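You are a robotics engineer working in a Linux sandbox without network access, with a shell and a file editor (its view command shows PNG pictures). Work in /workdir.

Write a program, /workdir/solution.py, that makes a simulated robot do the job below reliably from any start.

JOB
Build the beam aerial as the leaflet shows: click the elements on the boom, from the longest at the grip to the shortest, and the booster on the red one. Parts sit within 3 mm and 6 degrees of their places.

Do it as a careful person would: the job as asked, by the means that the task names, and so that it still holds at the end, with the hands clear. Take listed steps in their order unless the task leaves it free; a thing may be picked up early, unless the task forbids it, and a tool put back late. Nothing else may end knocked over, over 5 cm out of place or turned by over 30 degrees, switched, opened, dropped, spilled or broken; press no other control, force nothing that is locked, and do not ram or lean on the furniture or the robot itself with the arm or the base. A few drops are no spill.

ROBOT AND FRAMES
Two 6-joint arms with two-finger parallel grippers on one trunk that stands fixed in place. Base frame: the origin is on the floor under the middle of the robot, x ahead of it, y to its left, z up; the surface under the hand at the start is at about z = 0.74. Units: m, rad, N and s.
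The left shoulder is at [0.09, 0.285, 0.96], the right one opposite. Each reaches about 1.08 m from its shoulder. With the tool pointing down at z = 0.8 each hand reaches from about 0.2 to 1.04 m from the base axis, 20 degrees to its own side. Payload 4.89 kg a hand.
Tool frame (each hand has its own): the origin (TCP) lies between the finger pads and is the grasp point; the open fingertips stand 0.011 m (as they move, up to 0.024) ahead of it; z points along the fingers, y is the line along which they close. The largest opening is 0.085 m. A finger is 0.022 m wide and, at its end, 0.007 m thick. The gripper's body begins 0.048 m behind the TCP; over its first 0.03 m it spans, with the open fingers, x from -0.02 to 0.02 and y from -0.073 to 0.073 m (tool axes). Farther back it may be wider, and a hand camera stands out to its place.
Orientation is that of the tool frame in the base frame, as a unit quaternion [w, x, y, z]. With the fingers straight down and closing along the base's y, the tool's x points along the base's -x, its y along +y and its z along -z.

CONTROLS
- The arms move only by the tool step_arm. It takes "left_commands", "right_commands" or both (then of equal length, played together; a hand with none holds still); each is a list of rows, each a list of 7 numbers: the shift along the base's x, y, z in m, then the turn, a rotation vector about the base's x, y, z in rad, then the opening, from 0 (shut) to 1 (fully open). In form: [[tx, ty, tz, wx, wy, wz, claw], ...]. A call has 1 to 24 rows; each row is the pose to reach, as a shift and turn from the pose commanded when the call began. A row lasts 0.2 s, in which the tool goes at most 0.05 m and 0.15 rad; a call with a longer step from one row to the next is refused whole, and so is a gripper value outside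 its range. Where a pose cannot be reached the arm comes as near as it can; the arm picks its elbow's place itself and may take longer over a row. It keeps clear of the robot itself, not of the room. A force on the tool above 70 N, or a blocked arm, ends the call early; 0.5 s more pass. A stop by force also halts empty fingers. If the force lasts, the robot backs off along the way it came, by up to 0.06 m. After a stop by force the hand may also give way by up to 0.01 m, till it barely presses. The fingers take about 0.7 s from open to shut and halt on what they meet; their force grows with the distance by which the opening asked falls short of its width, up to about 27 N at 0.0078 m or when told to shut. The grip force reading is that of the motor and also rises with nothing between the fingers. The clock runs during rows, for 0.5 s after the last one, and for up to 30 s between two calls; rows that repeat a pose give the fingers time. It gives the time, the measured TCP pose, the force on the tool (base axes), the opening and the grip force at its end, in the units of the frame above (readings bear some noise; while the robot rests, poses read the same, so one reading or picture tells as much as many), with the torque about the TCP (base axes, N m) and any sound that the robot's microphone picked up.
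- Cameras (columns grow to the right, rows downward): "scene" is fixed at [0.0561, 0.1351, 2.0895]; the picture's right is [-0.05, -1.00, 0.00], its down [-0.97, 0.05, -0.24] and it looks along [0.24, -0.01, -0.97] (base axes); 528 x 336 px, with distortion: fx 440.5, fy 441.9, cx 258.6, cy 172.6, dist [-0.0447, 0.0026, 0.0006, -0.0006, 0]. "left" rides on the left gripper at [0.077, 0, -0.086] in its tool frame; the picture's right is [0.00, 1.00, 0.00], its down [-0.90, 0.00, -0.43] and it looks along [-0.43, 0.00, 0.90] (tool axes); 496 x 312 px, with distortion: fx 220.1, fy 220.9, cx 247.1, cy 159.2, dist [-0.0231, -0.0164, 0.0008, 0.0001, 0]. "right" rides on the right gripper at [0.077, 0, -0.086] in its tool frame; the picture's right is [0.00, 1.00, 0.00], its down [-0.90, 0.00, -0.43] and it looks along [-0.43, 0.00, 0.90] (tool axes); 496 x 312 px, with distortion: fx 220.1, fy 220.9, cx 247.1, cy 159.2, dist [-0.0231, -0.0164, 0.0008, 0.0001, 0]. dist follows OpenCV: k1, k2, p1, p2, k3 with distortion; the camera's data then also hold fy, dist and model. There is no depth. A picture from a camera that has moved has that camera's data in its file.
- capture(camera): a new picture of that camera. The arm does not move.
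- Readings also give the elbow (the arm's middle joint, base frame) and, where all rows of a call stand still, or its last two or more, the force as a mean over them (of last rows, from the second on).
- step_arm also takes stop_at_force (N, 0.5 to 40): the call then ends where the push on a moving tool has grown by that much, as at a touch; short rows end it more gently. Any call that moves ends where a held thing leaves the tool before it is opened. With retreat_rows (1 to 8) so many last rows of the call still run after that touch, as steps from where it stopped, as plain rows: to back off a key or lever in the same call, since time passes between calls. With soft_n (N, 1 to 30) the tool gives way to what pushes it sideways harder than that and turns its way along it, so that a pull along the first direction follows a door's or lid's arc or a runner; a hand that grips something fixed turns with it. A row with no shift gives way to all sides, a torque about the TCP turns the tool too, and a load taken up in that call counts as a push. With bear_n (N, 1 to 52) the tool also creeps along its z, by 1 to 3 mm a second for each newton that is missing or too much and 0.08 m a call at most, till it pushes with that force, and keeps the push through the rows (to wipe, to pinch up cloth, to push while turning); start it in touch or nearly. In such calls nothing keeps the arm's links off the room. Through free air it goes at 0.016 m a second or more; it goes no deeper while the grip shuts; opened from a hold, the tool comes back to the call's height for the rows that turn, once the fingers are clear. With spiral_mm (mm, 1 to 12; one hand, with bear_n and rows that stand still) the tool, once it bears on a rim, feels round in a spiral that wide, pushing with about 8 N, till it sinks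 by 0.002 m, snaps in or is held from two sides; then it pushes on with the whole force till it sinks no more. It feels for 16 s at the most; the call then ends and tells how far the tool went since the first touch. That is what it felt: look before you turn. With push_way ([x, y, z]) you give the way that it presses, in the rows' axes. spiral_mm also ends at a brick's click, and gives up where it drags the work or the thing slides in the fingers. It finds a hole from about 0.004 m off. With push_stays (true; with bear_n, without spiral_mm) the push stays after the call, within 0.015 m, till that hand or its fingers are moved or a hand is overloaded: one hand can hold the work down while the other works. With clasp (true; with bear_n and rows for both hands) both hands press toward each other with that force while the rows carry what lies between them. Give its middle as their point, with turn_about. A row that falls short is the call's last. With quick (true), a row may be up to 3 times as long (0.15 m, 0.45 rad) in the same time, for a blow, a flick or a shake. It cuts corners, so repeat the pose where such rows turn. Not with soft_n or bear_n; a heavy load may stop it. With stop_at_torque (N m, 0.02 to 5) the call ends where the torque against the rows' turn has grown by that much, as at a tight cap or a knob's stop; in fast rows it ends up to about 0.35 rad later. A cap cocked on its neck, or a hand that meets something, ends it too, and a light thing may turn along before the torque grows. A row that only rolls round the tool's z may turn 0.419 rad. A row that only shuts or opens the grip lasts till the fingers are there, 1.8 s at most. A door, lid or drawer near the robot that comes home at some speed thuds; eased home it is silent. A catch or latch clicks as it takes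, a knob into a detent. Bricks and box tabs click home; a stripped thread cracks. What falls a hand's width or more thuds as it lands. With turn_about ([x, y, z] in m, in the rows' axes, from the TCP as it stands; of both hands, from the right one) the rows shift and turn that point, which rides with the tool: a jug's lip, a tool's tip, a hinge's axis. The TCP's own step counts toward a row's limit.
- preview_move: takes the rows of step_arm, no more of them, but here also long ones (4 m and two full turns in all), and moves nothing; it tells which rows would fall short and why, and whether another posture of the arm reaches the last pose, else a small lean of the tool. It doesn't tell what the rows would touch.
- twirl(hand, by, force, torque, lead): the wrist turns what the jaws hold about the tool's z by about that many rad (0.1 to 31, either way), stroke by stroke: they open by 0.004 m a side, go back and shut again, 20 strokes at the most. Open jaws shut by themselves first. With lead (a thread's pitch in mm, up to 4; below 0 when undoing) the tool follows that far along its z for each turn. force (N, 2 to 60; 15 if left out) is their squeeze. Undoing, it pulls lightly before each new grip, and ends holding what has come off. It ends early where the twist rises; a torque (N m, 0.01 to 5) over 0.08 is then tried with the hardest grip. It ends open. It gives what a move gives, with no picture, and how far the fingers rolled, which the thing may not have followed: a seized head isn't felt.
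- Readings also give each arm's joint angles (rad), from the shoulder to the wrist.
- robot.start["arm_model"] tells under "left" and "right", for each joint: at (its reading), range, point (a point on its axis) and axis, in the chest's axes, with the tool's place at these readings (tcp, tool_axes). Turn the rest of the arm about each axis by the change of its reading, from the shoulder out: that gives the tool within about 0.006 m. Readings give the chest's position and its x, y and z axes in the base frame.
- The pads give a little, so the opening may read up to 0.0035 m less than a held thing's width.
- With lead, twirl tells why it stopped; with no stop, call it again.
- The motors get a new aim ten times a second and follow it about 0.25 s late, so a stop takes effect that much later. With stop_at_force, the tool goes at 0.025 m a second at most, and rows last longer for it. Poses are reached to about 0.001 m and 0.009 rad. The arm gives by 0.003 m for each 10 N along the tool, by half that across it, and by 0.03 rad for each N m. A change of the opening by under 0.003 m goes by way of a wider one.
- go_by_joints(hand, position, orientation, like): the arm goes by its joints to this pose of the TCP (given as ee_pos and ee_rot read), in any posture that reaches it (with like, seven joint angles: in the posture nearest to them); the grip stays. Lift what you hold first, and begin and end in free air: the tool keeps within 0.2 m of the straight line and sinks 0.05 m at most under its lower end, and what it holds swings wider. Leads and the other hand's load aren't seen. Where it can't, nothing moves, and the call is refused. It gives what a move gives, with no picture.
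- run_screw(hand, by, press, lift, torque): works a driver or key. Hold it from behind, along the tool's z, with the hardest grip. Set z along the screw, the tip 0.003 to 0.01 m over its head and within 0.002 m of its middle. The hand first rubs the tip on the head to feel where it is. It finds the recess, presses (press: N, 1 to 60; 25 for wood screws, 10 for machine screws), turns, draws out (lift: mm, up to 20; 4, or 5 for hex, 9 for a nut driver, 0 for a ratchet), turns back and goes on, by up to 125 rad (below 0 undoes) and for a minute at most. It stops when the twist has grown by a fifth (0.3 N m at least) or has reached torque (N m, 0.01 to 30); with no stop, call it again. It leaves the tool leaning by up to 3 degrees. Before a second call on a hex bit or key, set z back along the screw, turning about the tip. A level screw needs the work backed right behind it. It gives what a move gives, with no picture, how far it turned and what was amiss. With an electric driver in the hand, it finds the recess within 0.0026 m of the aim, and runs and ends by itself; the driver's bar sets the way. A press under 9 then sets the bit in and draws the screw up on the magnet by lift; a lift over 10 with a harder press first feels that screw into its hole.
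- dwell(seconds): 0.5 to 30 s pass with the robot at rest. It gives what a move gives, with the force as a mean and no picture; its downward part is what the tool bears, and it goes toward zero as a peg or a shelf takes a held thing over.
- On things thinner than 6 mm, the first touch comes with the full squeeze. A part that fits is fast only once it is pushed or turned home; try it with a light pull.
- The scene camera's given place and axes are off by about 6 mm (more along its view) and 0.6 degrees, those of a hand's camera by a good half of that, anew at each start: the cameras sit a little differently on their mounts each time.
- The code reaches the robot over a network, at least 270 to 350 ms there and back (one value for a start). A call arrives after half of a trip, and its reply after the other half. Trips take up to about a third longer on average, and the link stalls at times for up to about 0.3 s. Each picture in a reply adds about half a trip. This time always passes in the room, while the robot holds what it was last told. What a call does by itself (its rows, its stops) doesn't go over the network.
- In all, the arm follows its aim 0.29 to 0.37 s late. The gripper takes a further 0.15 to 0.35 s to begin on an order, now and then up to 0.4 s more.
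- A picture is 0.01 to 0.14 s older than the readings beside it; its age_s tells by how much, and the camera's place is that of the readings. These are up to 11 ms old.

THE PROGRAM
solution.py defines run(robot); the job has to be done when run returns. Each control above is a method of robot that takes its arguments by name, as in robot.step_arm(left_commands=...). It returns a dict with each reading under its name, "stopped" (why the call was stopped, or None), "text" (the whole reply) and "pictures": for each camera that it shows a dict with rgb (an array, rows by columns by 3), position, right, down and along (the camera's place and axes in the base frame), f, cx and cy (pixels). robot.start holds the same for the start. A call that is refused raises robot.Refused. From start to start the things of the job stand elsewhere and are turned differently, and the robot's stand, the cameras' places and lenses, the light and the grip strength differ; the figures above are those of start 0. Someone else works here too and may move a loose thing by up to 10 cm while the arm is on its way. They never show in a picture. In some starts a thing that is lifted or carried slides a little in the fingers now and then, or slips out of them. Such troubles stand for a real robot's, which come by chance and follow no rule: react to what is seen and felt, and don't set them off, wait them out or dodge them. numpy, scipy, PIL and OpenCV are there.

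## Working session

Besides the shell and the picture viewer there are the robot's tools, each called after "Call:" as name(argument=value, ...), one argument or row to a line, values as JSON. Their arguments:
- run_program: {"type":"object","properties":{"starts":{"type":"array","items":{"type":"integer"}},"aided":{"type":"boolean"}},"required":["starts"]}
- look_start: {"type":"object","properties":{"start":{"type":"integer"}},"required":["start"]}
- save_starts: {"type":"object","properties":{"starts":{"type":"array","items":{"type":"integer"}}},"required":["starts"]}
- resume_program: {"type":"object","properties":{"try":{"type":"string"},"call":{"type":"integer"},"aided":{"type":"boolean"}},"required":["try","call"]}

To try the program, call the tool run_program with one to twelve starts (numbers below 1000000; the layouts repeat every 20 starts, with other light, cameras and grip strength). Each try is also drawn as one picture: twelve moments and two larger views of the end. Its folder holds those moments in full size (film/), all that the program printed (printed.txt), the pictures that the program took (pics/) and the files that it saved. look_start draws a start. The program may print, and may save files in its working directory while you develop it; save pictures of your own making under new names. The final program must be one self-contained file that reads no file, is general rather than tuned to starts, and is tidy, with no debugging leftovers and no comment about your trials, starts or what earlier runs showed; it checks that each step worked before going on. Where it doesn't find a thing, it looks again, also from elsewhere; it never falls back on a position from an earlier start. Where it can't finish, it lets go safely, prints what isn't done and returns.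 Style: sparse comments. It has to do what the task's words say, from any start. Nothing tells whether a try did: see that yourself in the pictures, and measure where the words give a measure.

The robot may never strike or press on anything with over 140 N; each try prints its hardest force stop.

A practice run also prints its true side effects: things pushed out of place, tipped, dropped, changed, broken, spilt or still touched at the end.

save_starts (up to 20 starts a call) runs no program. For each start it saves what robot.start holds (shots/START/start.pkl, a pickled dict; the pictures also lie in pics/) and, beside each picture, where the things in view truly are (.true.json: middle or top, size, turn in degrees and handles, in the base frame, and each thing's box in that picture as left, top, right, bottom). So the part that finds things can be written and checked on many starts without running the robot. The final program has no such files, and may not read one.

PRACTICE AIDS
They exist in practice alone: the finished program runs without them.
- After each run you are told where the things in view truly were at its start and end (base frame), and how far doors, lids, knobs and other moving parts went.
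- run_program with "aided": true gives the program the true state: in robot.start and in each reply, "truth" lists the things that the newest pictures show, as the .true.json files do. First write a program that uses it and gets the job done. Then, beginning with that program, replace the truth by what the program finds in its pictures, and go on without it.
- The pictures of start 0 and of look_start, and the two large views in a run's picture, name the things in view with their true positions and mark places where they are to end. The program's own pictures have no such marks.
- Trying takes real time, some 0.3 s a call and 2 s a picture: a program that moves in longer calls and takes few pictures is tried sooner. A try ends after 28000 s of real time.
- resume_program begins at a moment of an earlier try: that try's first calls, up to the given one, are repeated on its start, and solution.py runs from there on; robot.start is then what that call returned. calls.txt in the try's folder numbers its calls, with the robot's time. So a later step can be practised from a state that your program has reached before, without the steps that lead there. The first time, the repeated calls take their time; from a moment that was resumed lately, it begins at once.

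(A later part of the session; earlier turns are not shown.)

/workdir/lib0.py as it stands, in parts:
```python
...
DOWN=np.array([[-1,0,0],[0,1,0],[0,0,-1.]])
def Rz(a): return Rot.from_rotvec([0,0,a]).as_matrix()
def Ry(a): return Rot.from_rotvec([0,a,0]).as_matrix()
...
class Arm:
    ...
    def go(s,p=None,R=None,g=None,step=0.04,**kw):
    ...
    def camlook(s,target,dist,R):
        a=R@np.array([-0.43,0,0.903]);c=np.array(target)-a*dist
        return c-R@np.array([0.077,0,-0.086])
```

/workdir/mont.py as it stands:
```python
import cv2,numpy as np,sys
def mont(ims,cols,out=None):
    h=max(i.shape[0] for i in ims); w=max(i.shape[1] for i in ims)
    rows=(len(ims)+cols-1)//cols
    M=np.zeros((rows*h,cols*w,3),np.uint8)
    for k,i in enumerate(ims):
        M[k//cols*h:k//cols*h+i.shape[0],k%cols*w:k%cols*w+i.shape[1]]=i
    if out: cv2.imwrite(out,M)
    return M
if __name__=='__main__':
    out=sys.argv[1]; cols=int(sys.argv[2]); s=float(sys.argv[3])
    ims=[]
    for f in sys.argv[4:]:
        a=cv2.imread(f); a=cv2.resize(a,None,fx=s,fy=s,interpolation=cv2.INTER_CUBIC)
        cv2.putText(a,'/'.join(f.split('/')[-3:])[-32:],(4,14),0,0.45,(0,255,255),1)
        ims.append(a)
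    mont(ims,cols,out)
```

View /workdir/v/a.png

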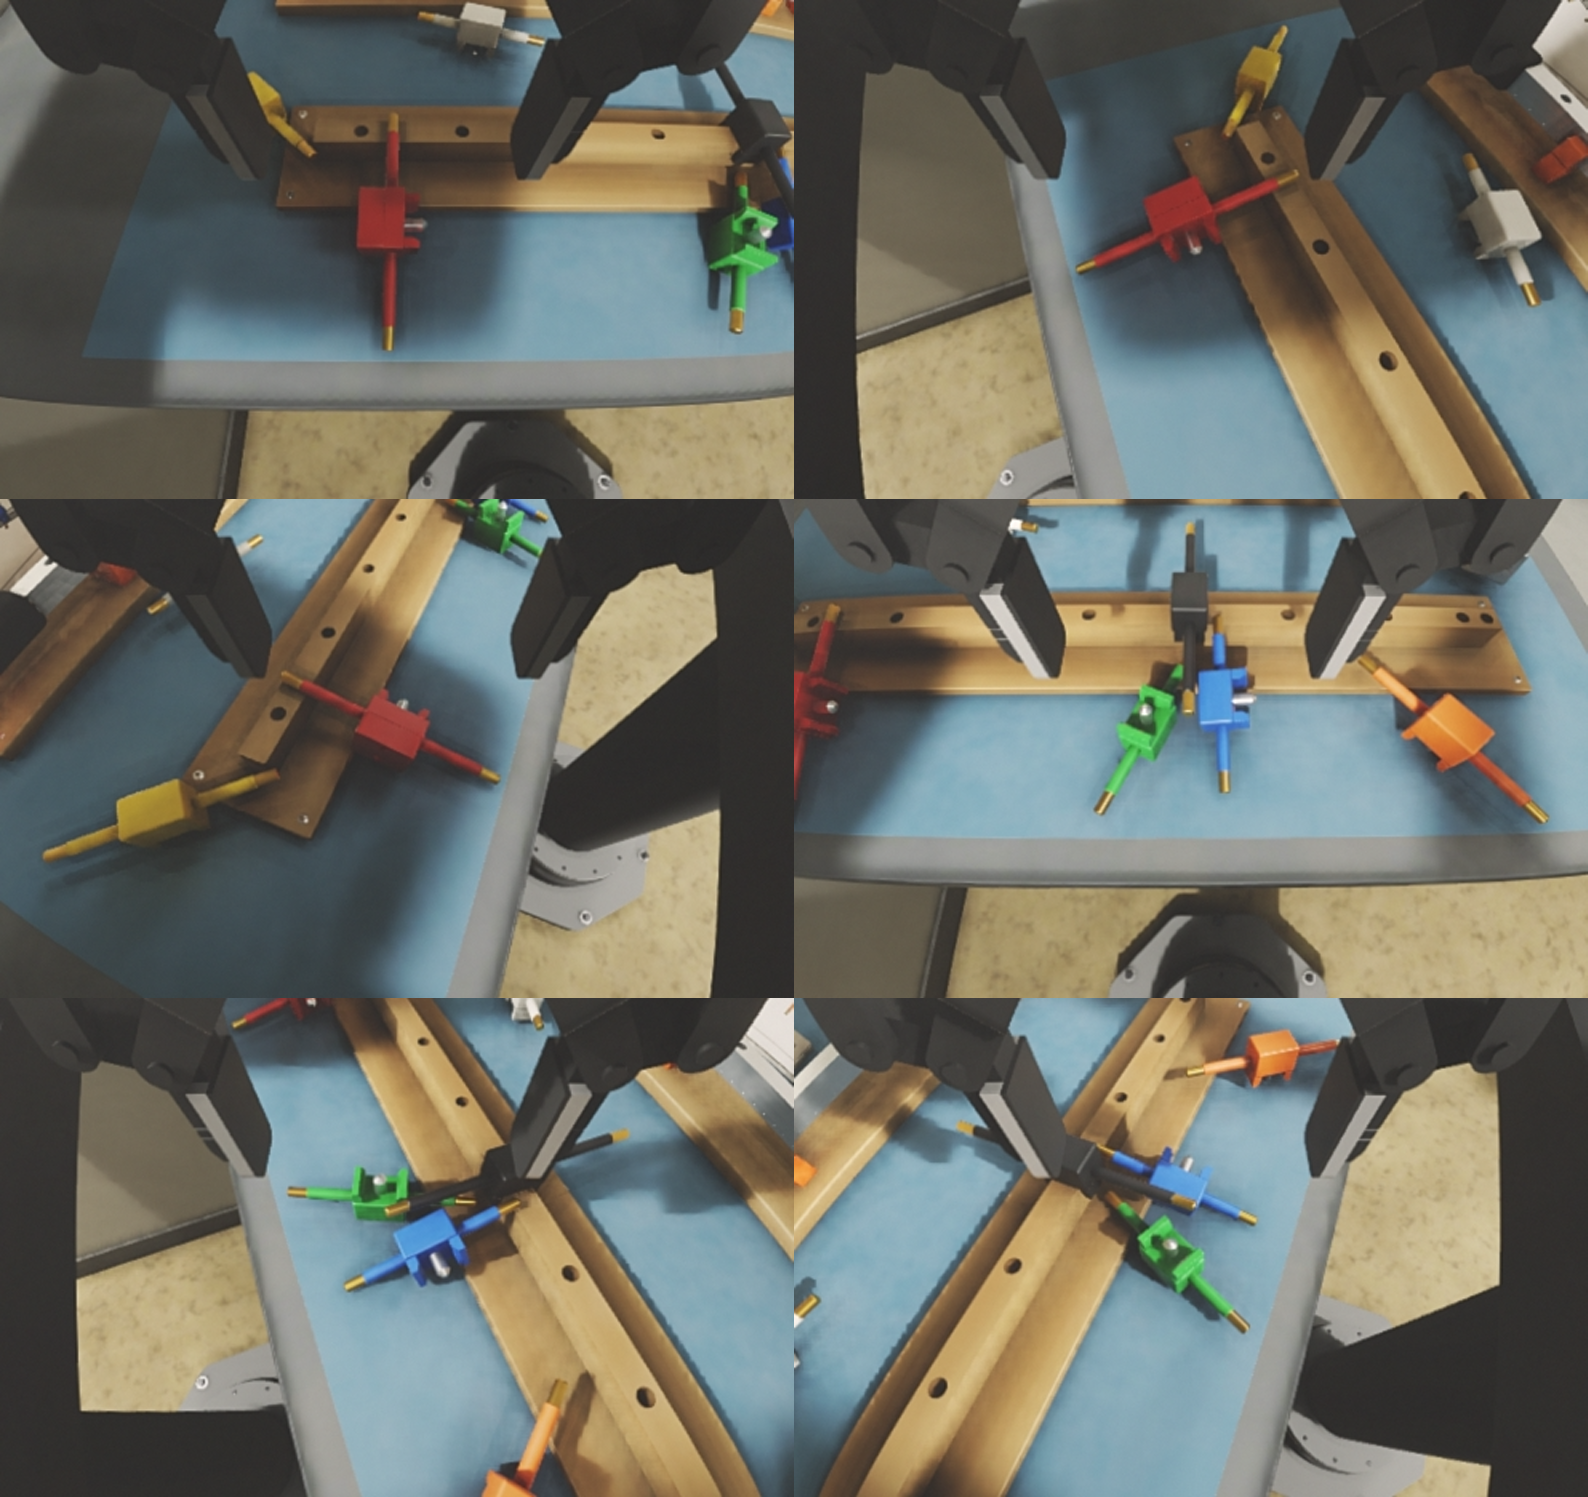

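View /workdir/v/b.png

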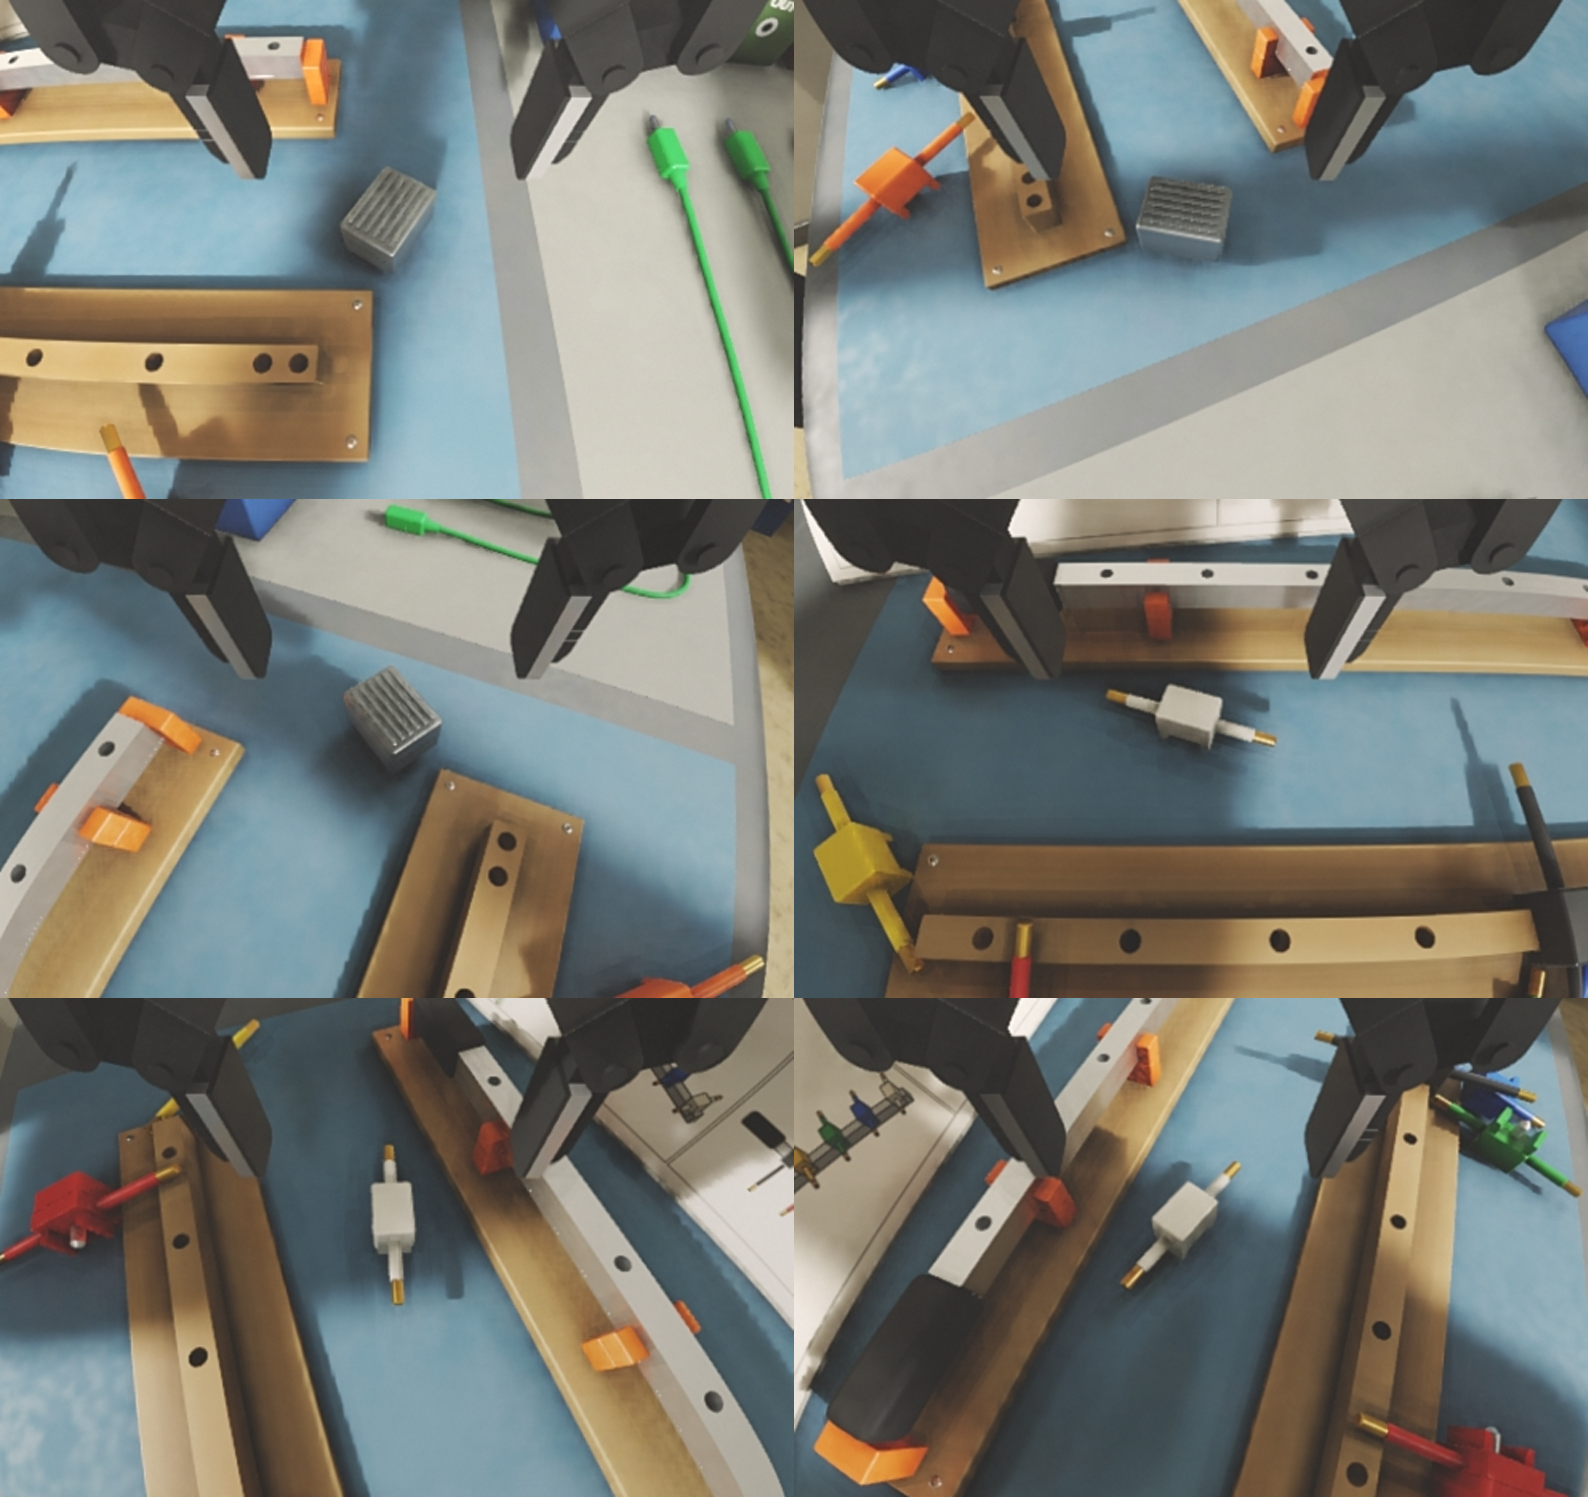

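View /workdir/v/c.png

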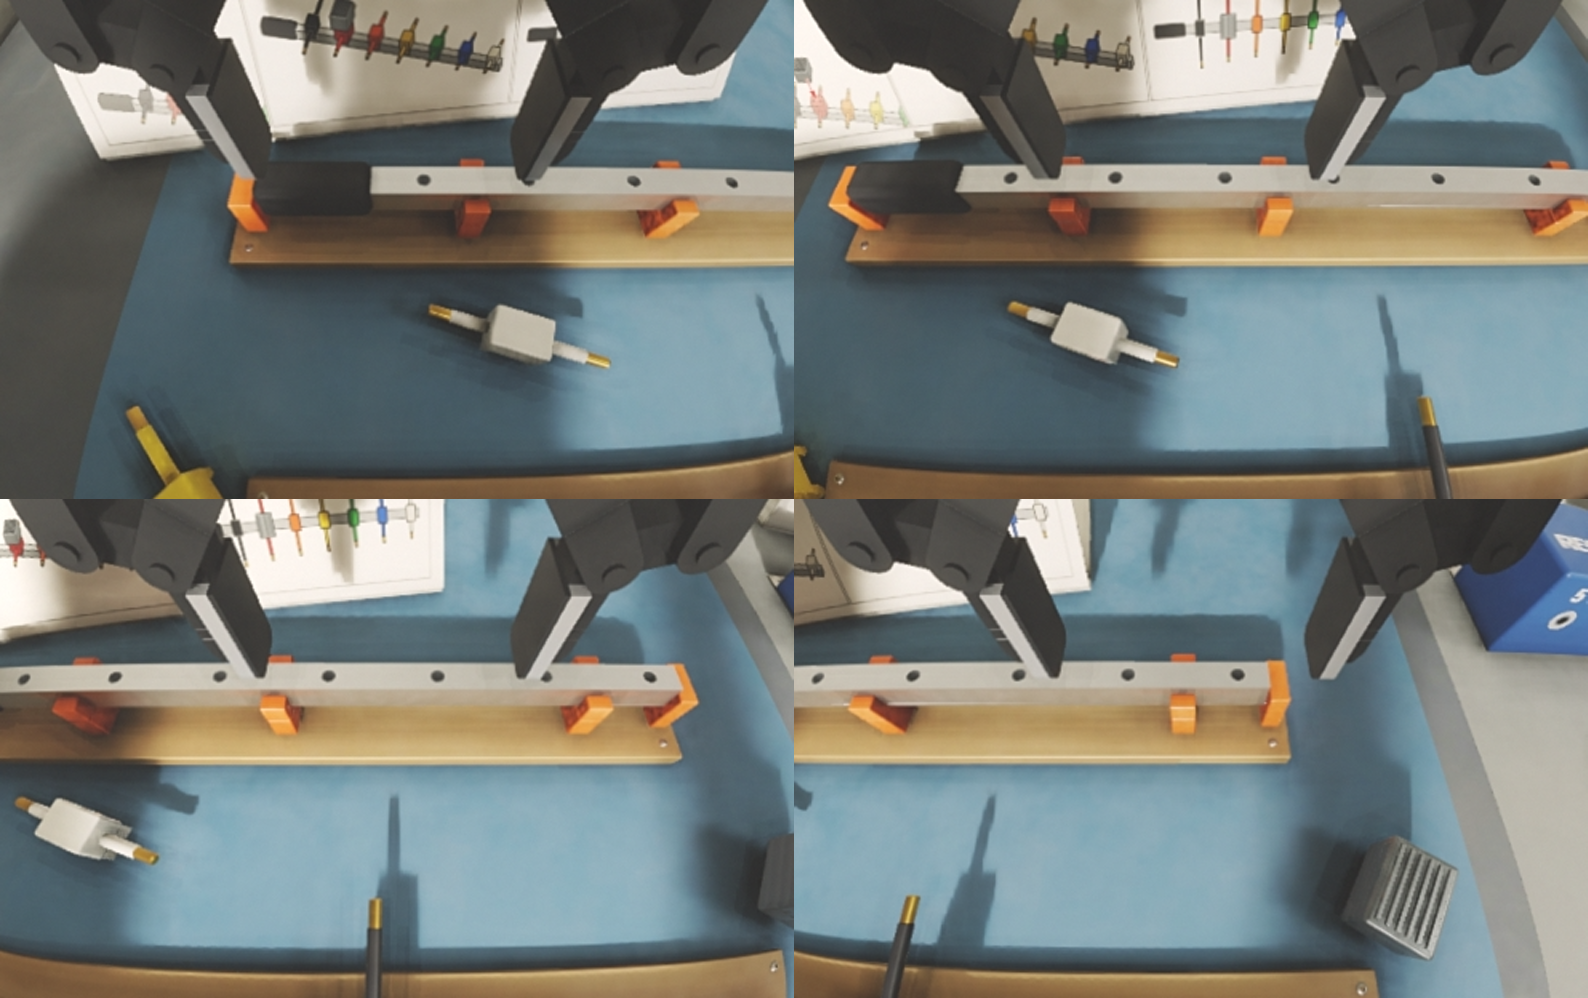

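View /workdir/v/d.png

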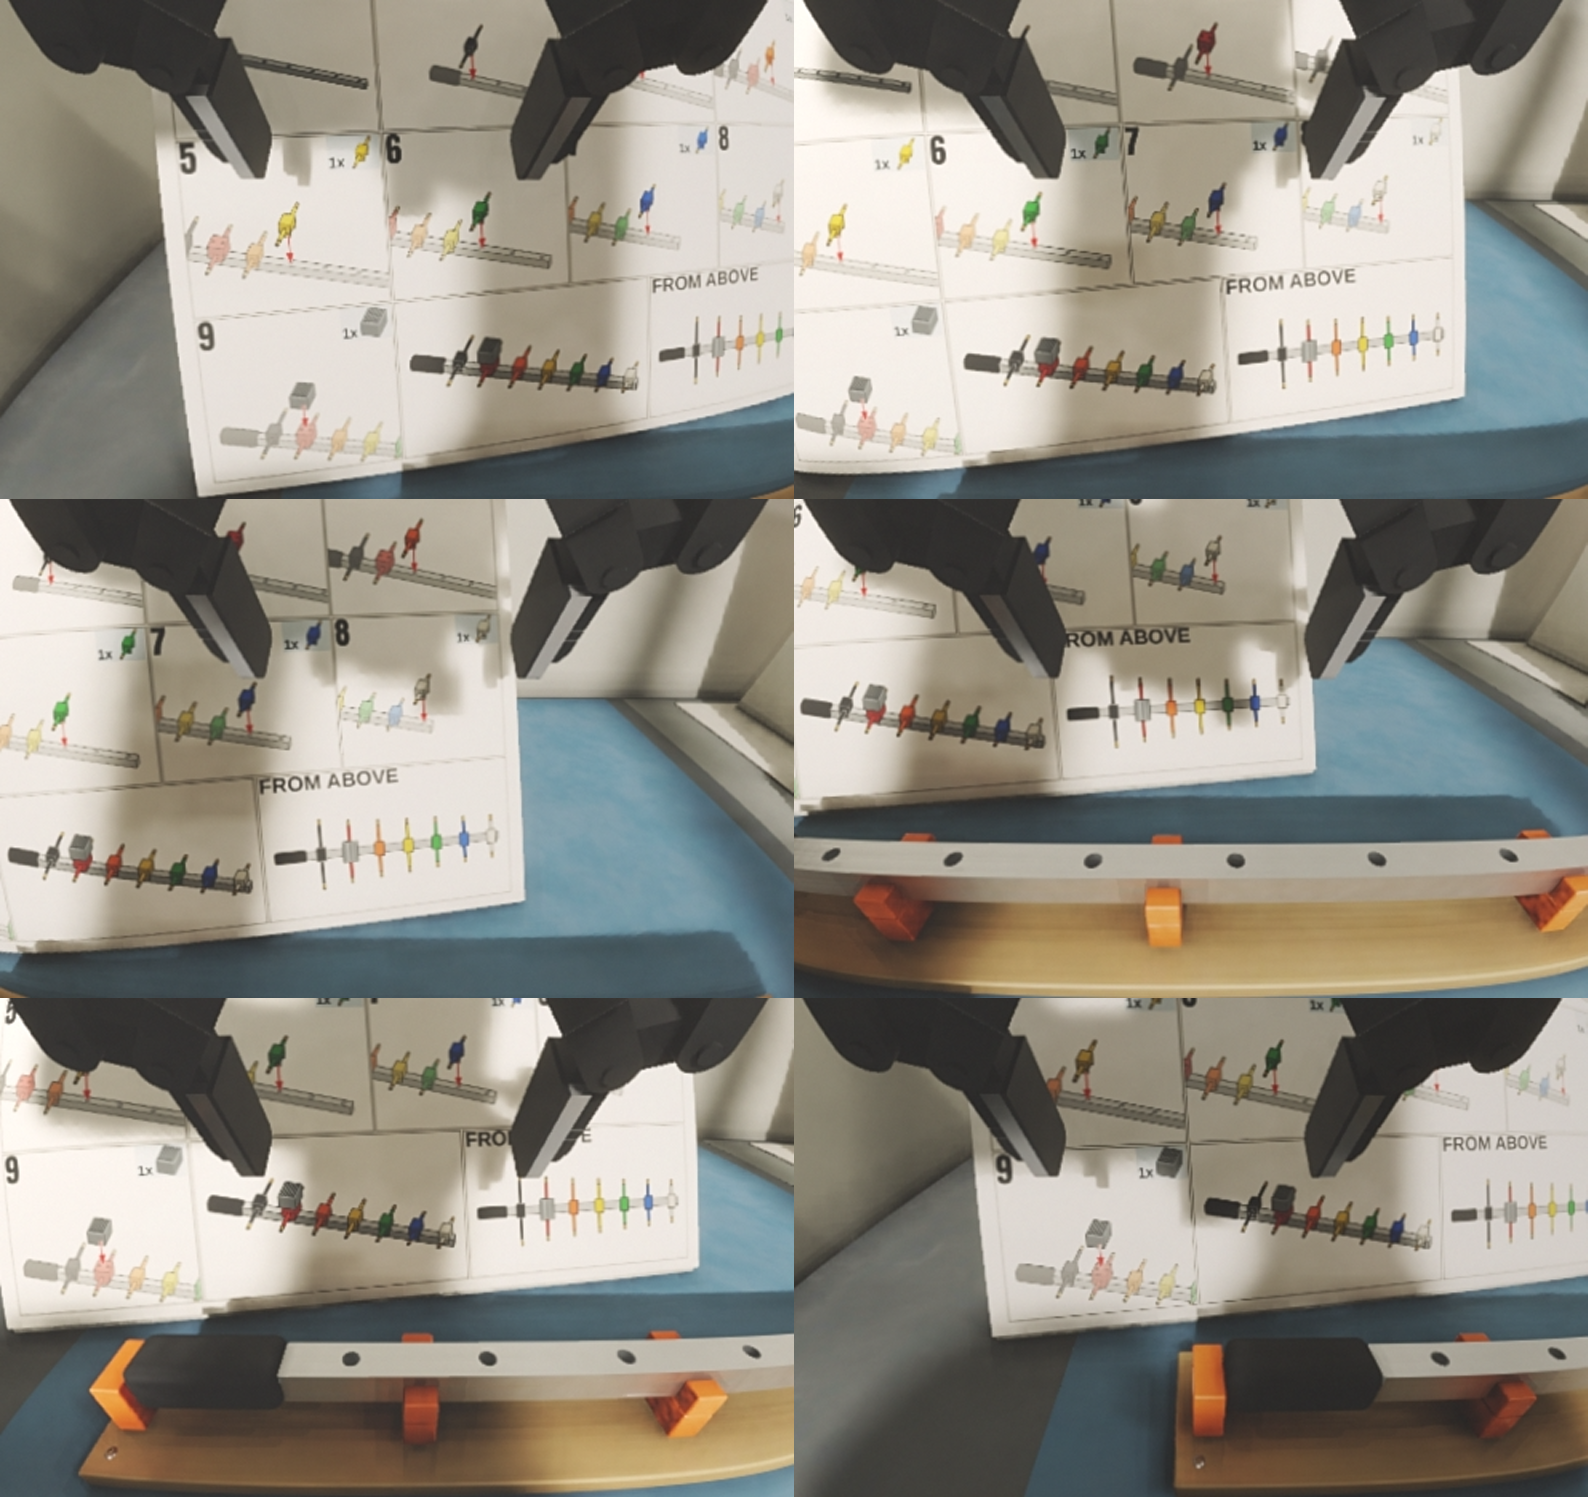

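```bash
cd /workdir; cat > geo.py <<'E'
import numpy as np, cv2, pickle
from scipy.spatial.transform import Rotation as Rot
from scipy.optimize import least_squares
class Cam:
    def __init__(s,p,d=np.zeros(6)):
        s.p=p;s.rgb=p['rgb'];R=np.array([p['right'],p['down'],p['along']]).T
        u,_,vt=np.linalg.svd(R);R=u@vt
        s.c=np.array(p['position'])+R@d[:3];s.R=R@Rot.from_rotvec(d[3:6]).as_matrix()
        s.K=np.array([[p['f'],0,p['cx']],[0,p['fy'],p['cy']],[0,0,1.]]);s.D=np.array(p['dist'],float)
    def proj(s,P):
        q=(np.asarray(P,float)-s.c)@s.R;x=q[...,0]/q[...,2];y=q[...,1]/q[...,2];r=x*x+y*y;k1,k2,p1,p2,k3=s.D
        g=1+k1*r+k2*r*r+k3*r**3
        return np.stack([(x*g+2*p1*x*y+p2*(r+2*x*x))*s.K[0,0]+s.K[0,2],(y*g+p1*(r+2*y*y)+2*p2*x*y)*s.K[1,1]+s.K[1,2]],-1)
    def ray(s,uv):
        uv=np.asarray(uv,float).reshape(-1,1,2)
        n=cv2.undistortPointsIter(uv,s.K,s.D,None,None,(3,50,1e-9)).reshape(-1,2)
        return np.c_[n,np.ones(len(n))]@s.R.T
    def onz(s,uv,z):
        r=s.ray(uv);return s.c+r*((z-s.c[2])/r[:,2])[:,None]
def blobs(rgb):
    g=cv2.GaussianBlur(rgb.astype(np.float32).mean(2),(0,0),0.6)
    cl=cv2.morphologyEx(g,cv2.MORPH_CLOSE,cv2.getStructuringElement(cv2.MORPH_ELLIPSE,(19,19)))
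    m=(g<cl*0.68).astype(np.uint8)
    n,lab,st,ce=cv2.connectedComponentsWithStats(m)
    out=[]
    for i in range(1,n):
        x,y,w,h,a=st[i]
        if a<12 or a>220 or a<0.6*w*h or max(w,h)>2*min(w,h) or x<2 or y<2 or x+w>494 or y+h>310: continue
        out.append(ce[i])
    return np.array(out).reshape(-1,2)
E
python3 - <<'E'
from geo import *
print(cv2.__version__)
S=pickle.load(open('runs/003_start0/shots.pkl','rb'))
for k,s in enumerate(S):
    c=Cam(s[1]);b=blobs(c.rgb)
    if len(b)==0: continue
    P=c.onz(b,0.778);Q=c.onz(b,0.759)
    print(k,s[1]['age_s'],'boom',np.round(P[abs(P[:,0]-0.54)<0.01][:,:2]*1000).tolist(),'rack',np.round(Q[abs(Q[:,0]-0.38)<0.01][:,:2]*1000).tolist())
E
```

```text
4.12.0
0 0.023 boom [] rack [[382.0, 37.0], [383.0, 112.0], [384.0, 217.0], [384.0, 269.0]]
1 0.025 boom [[537.0, 239.0]] rack [[378.0, 166.0], [379.0, 218.0], [379.0, 271.0], [371.0, 291.0]]
2 0.038 boom [[545.0, 234.0]] rack [[384.0, 264.0], [384.0, 212.0], [384.0, 159.0], [384.0, 106.0]]
3 0.016 boom [] rack [[385.0, 274.0], [383.0, -101.0], [383.0, -87.0], [385.0, 220.0], [384.0, 8.0], [384.0, 114.0]]
4 0.028 boom [[537.0, 84.0]] rack [[379.0, -42.0], [379.0, 10.0], [379.0, 116.0], [380.0, 169.0]]
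5 0.017 boom [] rack [[383.0, 161.0], [384.0, 109.0], [384.0, 3.0], [383.0, -50.0]]
6 0.029 boom [[539.0, -330.0], [544.0, 87.0], [543.0, -72.0]] rack [[383.0, -100.0], [383.0, -86.0], [383.0, -42.0], [383.0, 11.0]]
7 0.037 boom [[539.0, -71.0]] rack [[378.0, -98.0], [377.0, -83.0]]
8 0.016 boom [[542.0, -24.0], [542.0, -76.0]] rack [[383.0, -90.0], [383.0, -104.0]]
9 0.038 boom [[531.0, 213.0], [541.0, 34.0], [542.0, 136.0], [542.0, 188.0], [543.0, 238.0]] rack [[383.0, 165.0], [383.0, 217.0], [383.0, 113.0], [383.0, 269.0]]
10 0.04 boom [[537.0, 86.0], [538.0, 137.0], [539.0, 239.0]] rack [[378.0, 167.0], [377.0, 219.0], [377.0, 272.0]]
11 0.036 boom [[543.0, 234.0], [542.0, 132.0]] rack [[383.0, 265.0], [383.0, 213.0], [383.0, 160.0], [383.0, 108.0]]
12 0.038 boom [[541.0, 86.0], [541.0, 137.0], [542.0, 238.0]] rack []
13 0.041 boom [[541.0, -18.0], [541.0, 33.0], [542.0, 136.0], [542.0, 188.0], [542.0, 238.0], [546.0, 92.0], [546.0, 218.0]] rack []
14 0.045 boom [[541.0, -71.0], [543.0, 188.0], [543.0, 239.0], [541.0, -20.0], [542.0, 32.0], [542.0, 84.0], [542.0, 136.0], [545.0, -9.0], [547.0, 118.0]] rack []
15 0.035 boom [[543.0, 137.0], [542.0, -72.0], [542.0, -20.0], [542.0, 32.0], [543.0, 85.0], [547.0, -111.0], [546.0, 16.0]] rack []
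16 0.047 boom [] rack []
17 0.027 boom [] rack []
18 0.041 boom [] rack []
19 0.024 boom [[533.0, 110.0], [533.0, -44.0], [543.0, 84.0], [543.0, 136.0], [543.0, 32.0], [543.0, 189.0], [543.0, -20.0], [544.0, 240.0]] rack []
20 0.024 boom [[543.0, 136.0], [543.0, 188.0], [543.0, 238.0], [543.0, 84.0]] rack []
21 0.038 boom [[544.0, 238.0], [543.0, 188.0]] rack []
```

```bash
cd /workdir; cat > ba0.py <<'E'
from geo import *
S=pickle.load(open('runs/003_start0/shots.pkl','rb'))
P0=np.array([[0.54,0.236-0.052*k,0.778] for k in range(7)]+[[0.38,0.266-0.052*k,0.759] for k in range(7)]+[[0.38,-0.088,0.759],[0.38,-0.102,0.759]])
obs=[]
for k,s in enumerate(S):
    c=Cam(s[1]);b=blobs(c.rgb)
    for uv in b:
        for j,p in enumerate(P0):
            if np.linalg.norm(c.onz(uv,p[2])[0]-p)<0.0065: obs.append((k,j,uv))
def res(x):
    cams={k:Cam(S[k][1],x[:6]) for k in set(o[0] for o in obs)}
    P=x[6:].reshape(-1,3)
    return np.concatenate([cams[k].proj(P[j])-uv for k,j,uv in obs]+[(P-P0).ravel()*10])
r=least_squares(res,np.r_[np.zeros(6),P0.ravel()],loss='soft_l1',f_scale=0.3,x_scale=1e-3)
print(len(obs),r.x[:6]*1000,np.median(abs(r.fun)));print(np.round(r.x[6:].reshape(-1,3)*1000,2))
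e=r.fun[:2*len(obs)].reshape(-1,2)
for k in range(len(S)):
    m=[i for i,o in enumerate(obs) if o[0]==k]
    if m: print(k,np.round(e[m].mean(0),2),np.round(e[m].std(0),2),len(m))
np.save('d0.npy',r.x[:6])
E
python3 ba0.py
```

```text
86 [-1.31797033 -1.19146964 -2.23244544  6.07052523 -5.9692706  -2.36299788] 0.10447172752853362
[[ 539.74  235.68  778.44]
 [ 539.58  185.6   778.42]
 [ 539.3   133.71  778.56]
 [ 539.33   81.81  778.65]
 [ 539.37   29.74  778.43]
 [ 539.47  -22.31  778.28]
 [ 539.43  -74.2   778.54]
 [ 379.82  266.56  761.3 ]
 [ 379.75  214.61  761.21]
 [ 379.64  162.68  761.04]
 [ 379.63  110.65  761.05]
 [ 380.     58.    759.  ]
 [ 379.43    6.67  761.42]
 [ 379.47  -45.36  761.26]
 [ 379.64  -88.4   760.97]
 [ 379.64 -102.41  761.05]]
0 [0.16 0.12] [0.19 0.15] 3
1 [-0.01  0.  ] [0.13 0.29] 4
2 [-0.13  0.1 ] [0.29 0.2 ] 5
3 [-0.01  0.06] [0.42 0.13] 4
4 [ 0.21 -0.24] [0.34 0.19] 4
5 [0.16 0.22] [0.15 0.14] 4
6 [-0.03 -0.03] [0.05 0.06] 5
7 [-0.4  -0.01] [0.58 0.23] 3
8 [-0.18 -0.02] [0.19 0.13] 4
9 [-0.01 -0.16] [0.1  0.23] 8
10 [-0.15 -0.2 ] [0.29 0.16] 5
11 [-0.09  0.04] [0.19 0.18] 6
12 [-0.3   0.08] [0.18 0.09] 2
13 [0.13 0.34] [0.17 0.09] 5
14 [0.35 0.14] [0.33 0.18] 7
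15 [-0.02 -0.16] [0.1  0.09] 5
19 [-0.07 -0.14] [0.1 0.1] 6
20 [0.19 0.31] [0.12 0.04] 4
21 [-0.01 -0.14] [0.09 0.03] 2
```

```bash
cd /workdir; cat lib0.py > solution.py; cat >> solution.py <<'E'
def run(robot):
    L=Arm(robot,'left');Rr=Arm(robot,'right')
    shots=[]
    def shot(name,c):
        r=robot.capture(camera=c)
        shots.append((name,r['pictures'][c],r.get('truth'),L.last['left_ee_pos'],L.last['left_ee_rot']))
    def show(t,r): print(t,r['left_ee_pos'],r['left_ft_force'],r['left_finger_gap'],r['left_finger_force'],r['stopped'],[l for l in r['text'].split('\n') if 'sound' in l or 'click' in l])
    Rr.go([0.45,-0.3,1.05])
    # right hand horizontal, pointing to +y rotated
    yaw=np.radians(55)
    RH=Rz(yaw)@Ry(-np.pi/2)@DOWN
    RH=Rz(yaw)@Ry(-np.radians(115))@DOWN
    print(RH)
    C=np.array([0.42,0.02,0.93])
    Rr.go([0.35,-0.2,1.0],RH);print(Rr.last['text'])
    def inspect(nm,off):
        for dz in (0,):
            tgt=C+[0,0,-off]
            Rr.go(Rr.camlook(tgt,0.17,RH),RH)
            print(Rr.last['right_ee_pos'],Rr.p)
            for a in (0,0.7,1.45,-0.7):
                L.go(C,Rz(yaw-np.pi/2+a)@DOWN);shot(nm,'right')
            Rr.go([0.3,-0.25,1.0],RH)
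    # black from the rack
    L.go([0.38,0.058,0.9],DOWN,g=0.4)
    L.go([0.38,0.058,0.80]);shot('pre','left')
    L.go([0.38,0.058,0.788],step=0.01);show('down',L.last)
    L.go(g=0);L.go(g=0);show('grip',L.last)
    L.go([0.38,0.058,0.82],step=0.005);show('lift',L.last);shot('held','left')
    L.go([0.38,0.058,0.93])
    inspect('black',0.03)
    L.go([0.54,0.2358,0.9],DOWN);L.go([0.54,0.2358,0.825]);L.go();show('above',L.last);shot('above','left')
    for z in np.arange(0.817,0.797,-0.001):
        L.go([0.54,0.2358,z]);show('z %.3f'%z,L.last)
        if L.last['left_ft_force'][2]>35: break
    print(L.last['text'])
    shot('in','left')
    L.go(g=0.4);L.go([0.54,0.2358,0.86]);shot('done','left')
    # booster
    R=Rz(np.radians(58-90))@DOWN
    L.go([0.443,-0.138,0.88],R,g=0.6);L.go([0.443,-0.138,0.781]);L.go(g=0);L.go(g=0);show('grip',L.last)
    L.go([0.443,-0.138,0.93]);inspect('booster',0.03)
    L.go([0.443,-0.138,0.93],R);L.go([0.443,-0.138,0.782]);L.go(g=0.6);L.go([0.443,-0.138,0.9])
    pickle.dump(shots,open('shots.pkl','wb'))
E
```

```text
(no output)
```

Call:
run_program(
  starts=[0],
  aided=true,
)

```text
start 0: the program ran to its end; ended at 110 s after 68 calls; force stops 0; side effects: none; picture: runs/004_start0/film.png
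truly, at the start (base frame, m): black element middle [0.38, 0.058, 0.764], turned -91.0 degrees; red element middle [0.33, 0.249, 0.755], turned -180.0 degrees; orange element middle [0.314, -0.062, 0.753], turned -53.0 degrees; yellow element middle [0.404, 0.325, 0.753], turned 134.0 degrees; green element middle [0.321, 0.077, 0.753], turned -115.0 degrees; blue element middle [0.332, 0.039, 0.754], turned -35.0 degrees; white element middle [0.471, 0.194, 0.753], turned 162.0 degrees; signal booster middle [0.443, -0.138, 0.757], turned 58.0 degrees; aerial boom middle [0.54, 0.113, 0.771], turned -90.0 degrees; leaflet middle [0.705, 0.237, 0.873], turned -82.0 degrees; green plug middle [0.504, -0.3, 0.746], turned -90.0 degrees; green plug middle [0.504, -0.352, 0.746], turned -90.0 degrees; green lead middle [0.38, -0.326, 0.743]
truly, at the end (base frame, m): black element middle [0.54, 0.235, 0.782], turned -90.0 degrees; red element middle [0.33, 0.249, 0.755], turned -180.0 degrees; orange element middle [0.314, -0.062, 0.753], turned -53.0 degrees; yellow element middle [0.404, 0.325, 0.753], turned 134.0 degrees; green element middle [0.321, 0.077, 0.753], turned -115.0 degrees; blue element middle [0.331, 0.044, 0.757], turned -87.0 degrees; white element middle [0.471, 0.194, 0.753], turned 162.0 degrees; signal booster middle [0.443, -0.14, 0.757], turned 58.0 degrees; green plug middle [0.504, -0.3, 0.746], turned -90.0 degrees; green lead middle [0.38, -0.326, 0.743]; green plug middle [0.504, -0.352, 0.746], turned -90.0 degrees; aerial boom middle [0.54, 0.113, 0.771], turned -90.0 degrees; black plug middle [0.502, -0.412, 0.746], turned -90.0 degrees; black lead middle [0.38, -0.438, 0.743]; black plug middle [0.502, -0.464, 0.746], turned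 -90.0 degrees
 0.0185 27.2 None []
[0.4021, -0.2507, 1.025] [ 0.38396044 -0.03146982  0.87500364]
above [0.5406, 0.2365, 0.8252] [0.2, 0.3, -0.9] 0.0178 27.0 None []
z 0.817 [0.5404, 0.2365, 0.8176] [-0.6, 0.2, 1.7] 0.0178 26.7 None []
z 0.816 [0.5395, 0.2363, 0.8167] [-0.6, -1.4, 0.1] 0.0178 27.1 None []
z 0.815 [0.5399, 0.2362, 0.8164] [-0.2, -0.7, 1.4] 0.0178 27.2 None []
z 0.814 [0.5395, 0.2359, 0.8157] [-2.1, -0.4, 4.0] 0.0178 26.8 None []
z 0.813 [0.5394, 0.2356, 0.8152] [-3.3, -1.0, 6.5] 0.0178 26.5 None []
z 0.812 [0.5391, 0.2356, 0.8128] [-2.4, -2.3, 0.6] 0.0178 26.7 None []
z 0.811 [0.5392, 0.2358, 0.8118] [-2.9, -2.8, 1.6] 0.0178 26.9 None []
z 0.810 [0.5388, 0.2355, 0.8098] [-3.2, -0.8, 1.5] 0.0178 27.3 None []
z 0.809 [0.5388, 0.2355, 0.8097] [-4.2, -1.2, 1.9] 0.0178 26.6 None []
z 0.808 [0.5389, 0.2355, 0.8091] [-3.1, 1.1, 1.1] 0.0178 26.8 None []
z 0.807 [0.5389, 0.2354, 0.8078] [-3.8, 0.1, 2.7] 0.0178 26.8 None []
z 0.806 [0.5386, 0.2357, 0.8067] [-4.9, 1.7, 3.1] 0.0178 26.8 None []
z 0.805 [0.5387, 0.2357, 0.8066] [-8.3, 1.2, 6.1] 0.0178 27.1 None []
z 0.804 [0.5385, 0.2357, 0.8066] [-6.0, 1.1, 8.6] 0.0178 26.6 None []
z 0.803 [0.5386, 0.2356, 0.8066] [-9.0, 1.1, 8.1] 0.0178 26.8 None []
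z 0.802 [0.5385, 0.2356, 0.8065] [-7.6, 2.1, 12.9] 0.0178 26.9 None []
z 0.801 [0.5386, 0.2357, 0.8063] [-9.7, 1.8, 16.3] 0.0178 26.8 None []
z 0.800 [0.5387, 0.2357, 0.8063] [-10.7, 1.2, 16.3] 0.0178 26.7 None []
z 0.799 [0.5386, 0.2355, 0.8061] [-10.9, 1.3, 18.8] 0.0178 26.5 None []
z 0.798 [0.5386, 0.2356, 0.8058] [-11.5, 3.0, 20.7] 0.0178 27.2 None []
clock: 70.8
left_ee_pos: [0.5386, 0.2356, 0.8058]
left_ee_rot: [-0.001, -0.001, 1.0, -0.002]
left_ft_force: [-11.5, 3.0, 20.7]
left_moment: [-0.1, 0.25, 0.02]
left_finger_gap: 0.0178
left_finger_force: 27.2
left_joint angles: [0.101, 0.37, 0.0, 2.107, 2.475, 1.567, 0.103]
left_elbow: [0.2108, 0.3981, 1.3569]
right_ee_pos: [0.3826, -0.3006, 1.0543]
right_ee_rot: [0.418, -0.139, 0.871, 0.216]
right_ft_force: [1.5, 0.3, -0.3]
right_moment: [0.02, 0.0, 0.03]
right_finger_gap: 0.085
right_finger_force: 0.0
right_joint angles: [-0.977, -1.189, 0.0, 2.562, 1.312, 0.592, -1.326]
right_elbow: [-0.1551, -0.0901, 1.1167]
left joints allow a turn about the tool's z of: [3.142, -2.967]
chest position: [-0.0006, -0.0002, 0.96]
chest axes: [[1.0, 0.0, 0.0006], [0.0, 1.0, 0.0001], [-0.0006, -0.0001, 1.0]]
grip [0.4425, -0.1375, 0.7804] [-0.5, 0.1, 0.2] 0.0281 26.4 None []
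[0.4016, -0.252, 1.0251] [ 0.38396044 -0.03146982  0.87500364]
```

```bash
cd /workdir; cat runs/004_start0/printed.txt | cut -c1-200 | head -36; grep -n -i -E "click|sound" runs/004_start0/*.txt; python3 - <<'E'
import pickle,cv2,numpy as np
from mont import mont
S=pickle.load(open('runs/004_start0/shots.pkl','rb'))
print([s[0] for s in S])
ims=[cv2.resize(s[1]['rgb'][::-1,::-1,::-1],None,fx=1.1,fy=1.1,interpolation=cv2.INTER_CUBIC) for s in S]
mont([ims[i] for i in (0,1,2,6,7,8)],3,'v/a.png')
E
```

```text
[[ 0.24240388 -0.81915204  0.51983679]
 [ 0.34618861  0.57357644  0.74240388]
 [-0.90630779  0.          0.42261826]]
clock: 5.0
left_ee_pos: [0.5679, 0.394, 1.1079]
left_ee_rot: [0.0, 0.0, 1.0, 0.0]
left_ft_force: [-0.6, 0.2, 0.3]
left_moment: [0.04, 0.02, 0.02]
left_finger_gap: 0.085
left_finger_force: 0.0
left_joint angles: [-0.216, 0.0, 0.0, 1.66, 1.66, 1.571, -0.216]
left_elbow: [0.0646, 0.4141, 1.3805]
right_ee_pos: [0.4022, -0.2519, 1.0261]
right_ee_rot: [0.419, -0.139, 0.871, 0.215]
right_ft_force: [-0.4, -0.9, 0.1]
right_moment: [-0.03, 0.04, 0.01]
right_finger_gap: 0.085
right_finger_force: 0.0
right_joint angles: [-0.534, -0.89, 0.0, 2.765, 2.405, 0.702, -0.599]
right_elbow: [-0.2207, -0.2446, 1.2282]
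right hand out of reach, approached as far as the arm can: row 8 (row 8: the arm would meet the robot's body; short by 0.004 m and 0.052 rad)
right joints allow a turn about the tool's z of: [3.665, -2.443]
chest position: [0.0001, -0.0003, 0.9601]
chest axes: [[1.0, 0.0, 0.0], [0.0, 1.0, 0.0001], [0.0, -0.0001, 1.0]]
down [0.379, 0.0581, 0.788] [0.0, -0.9, 0.1] 0.0336 0.0 None []
grip [0.3788, 0.0582, 0.7905] [-1.4, 1.0, 8.5] 0.0185 27.2 None []
lift [0.3798, 0.0579, 0.8199] [0.5, 0.0, -0.3] 0.0185 27.2 None []
[0.4021, -0.2507, 1.025] [ 0.38396044 -0.03146982  0.87500364]
above [0.5406, 0.2365, 0.8252] [0.2, 0.3, -0.9] 0.0178 27.0 None []
z 0.817 [0.5404, 0.2365, 0.8176] [-0.6, 0.2, 1.7] 0.0178 26.7 None []
z 0.816 [0.5395, 0.2363, 0.8167] [-0.6, -1.4, 0.1] 0.0178 27.1 None []
z 0.815 [0.5399, 0.2362, 0.8164] [-0.2, -0.7, 1.4] 0.0178 27.2 None []
z 0.814 [0.5395, 0.2359, 0.8157] [-2.1, -0.4, 4.0] 0.0178 26.8 None []
z 0.813 [0.5394, 0.2356, 0.8152] [-3.3, -1.0, 6.5] 0.0178 26.5 None []
z 0.812 [0.5391, 0.2356, 0.8128] [-2.4, -2.3, 0.6] 0.0178 26.7 None []
z 0.811 [0.5392, 0.2358, 0.8118] [-2.9, -2.8, 1.6] 0.0178 26.9 None []
['pre', 'held', 'black', 'black', 'black', 'black', 'above', 'in', 'done', 'booster', 'booster', 'booster', 'booster']
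```

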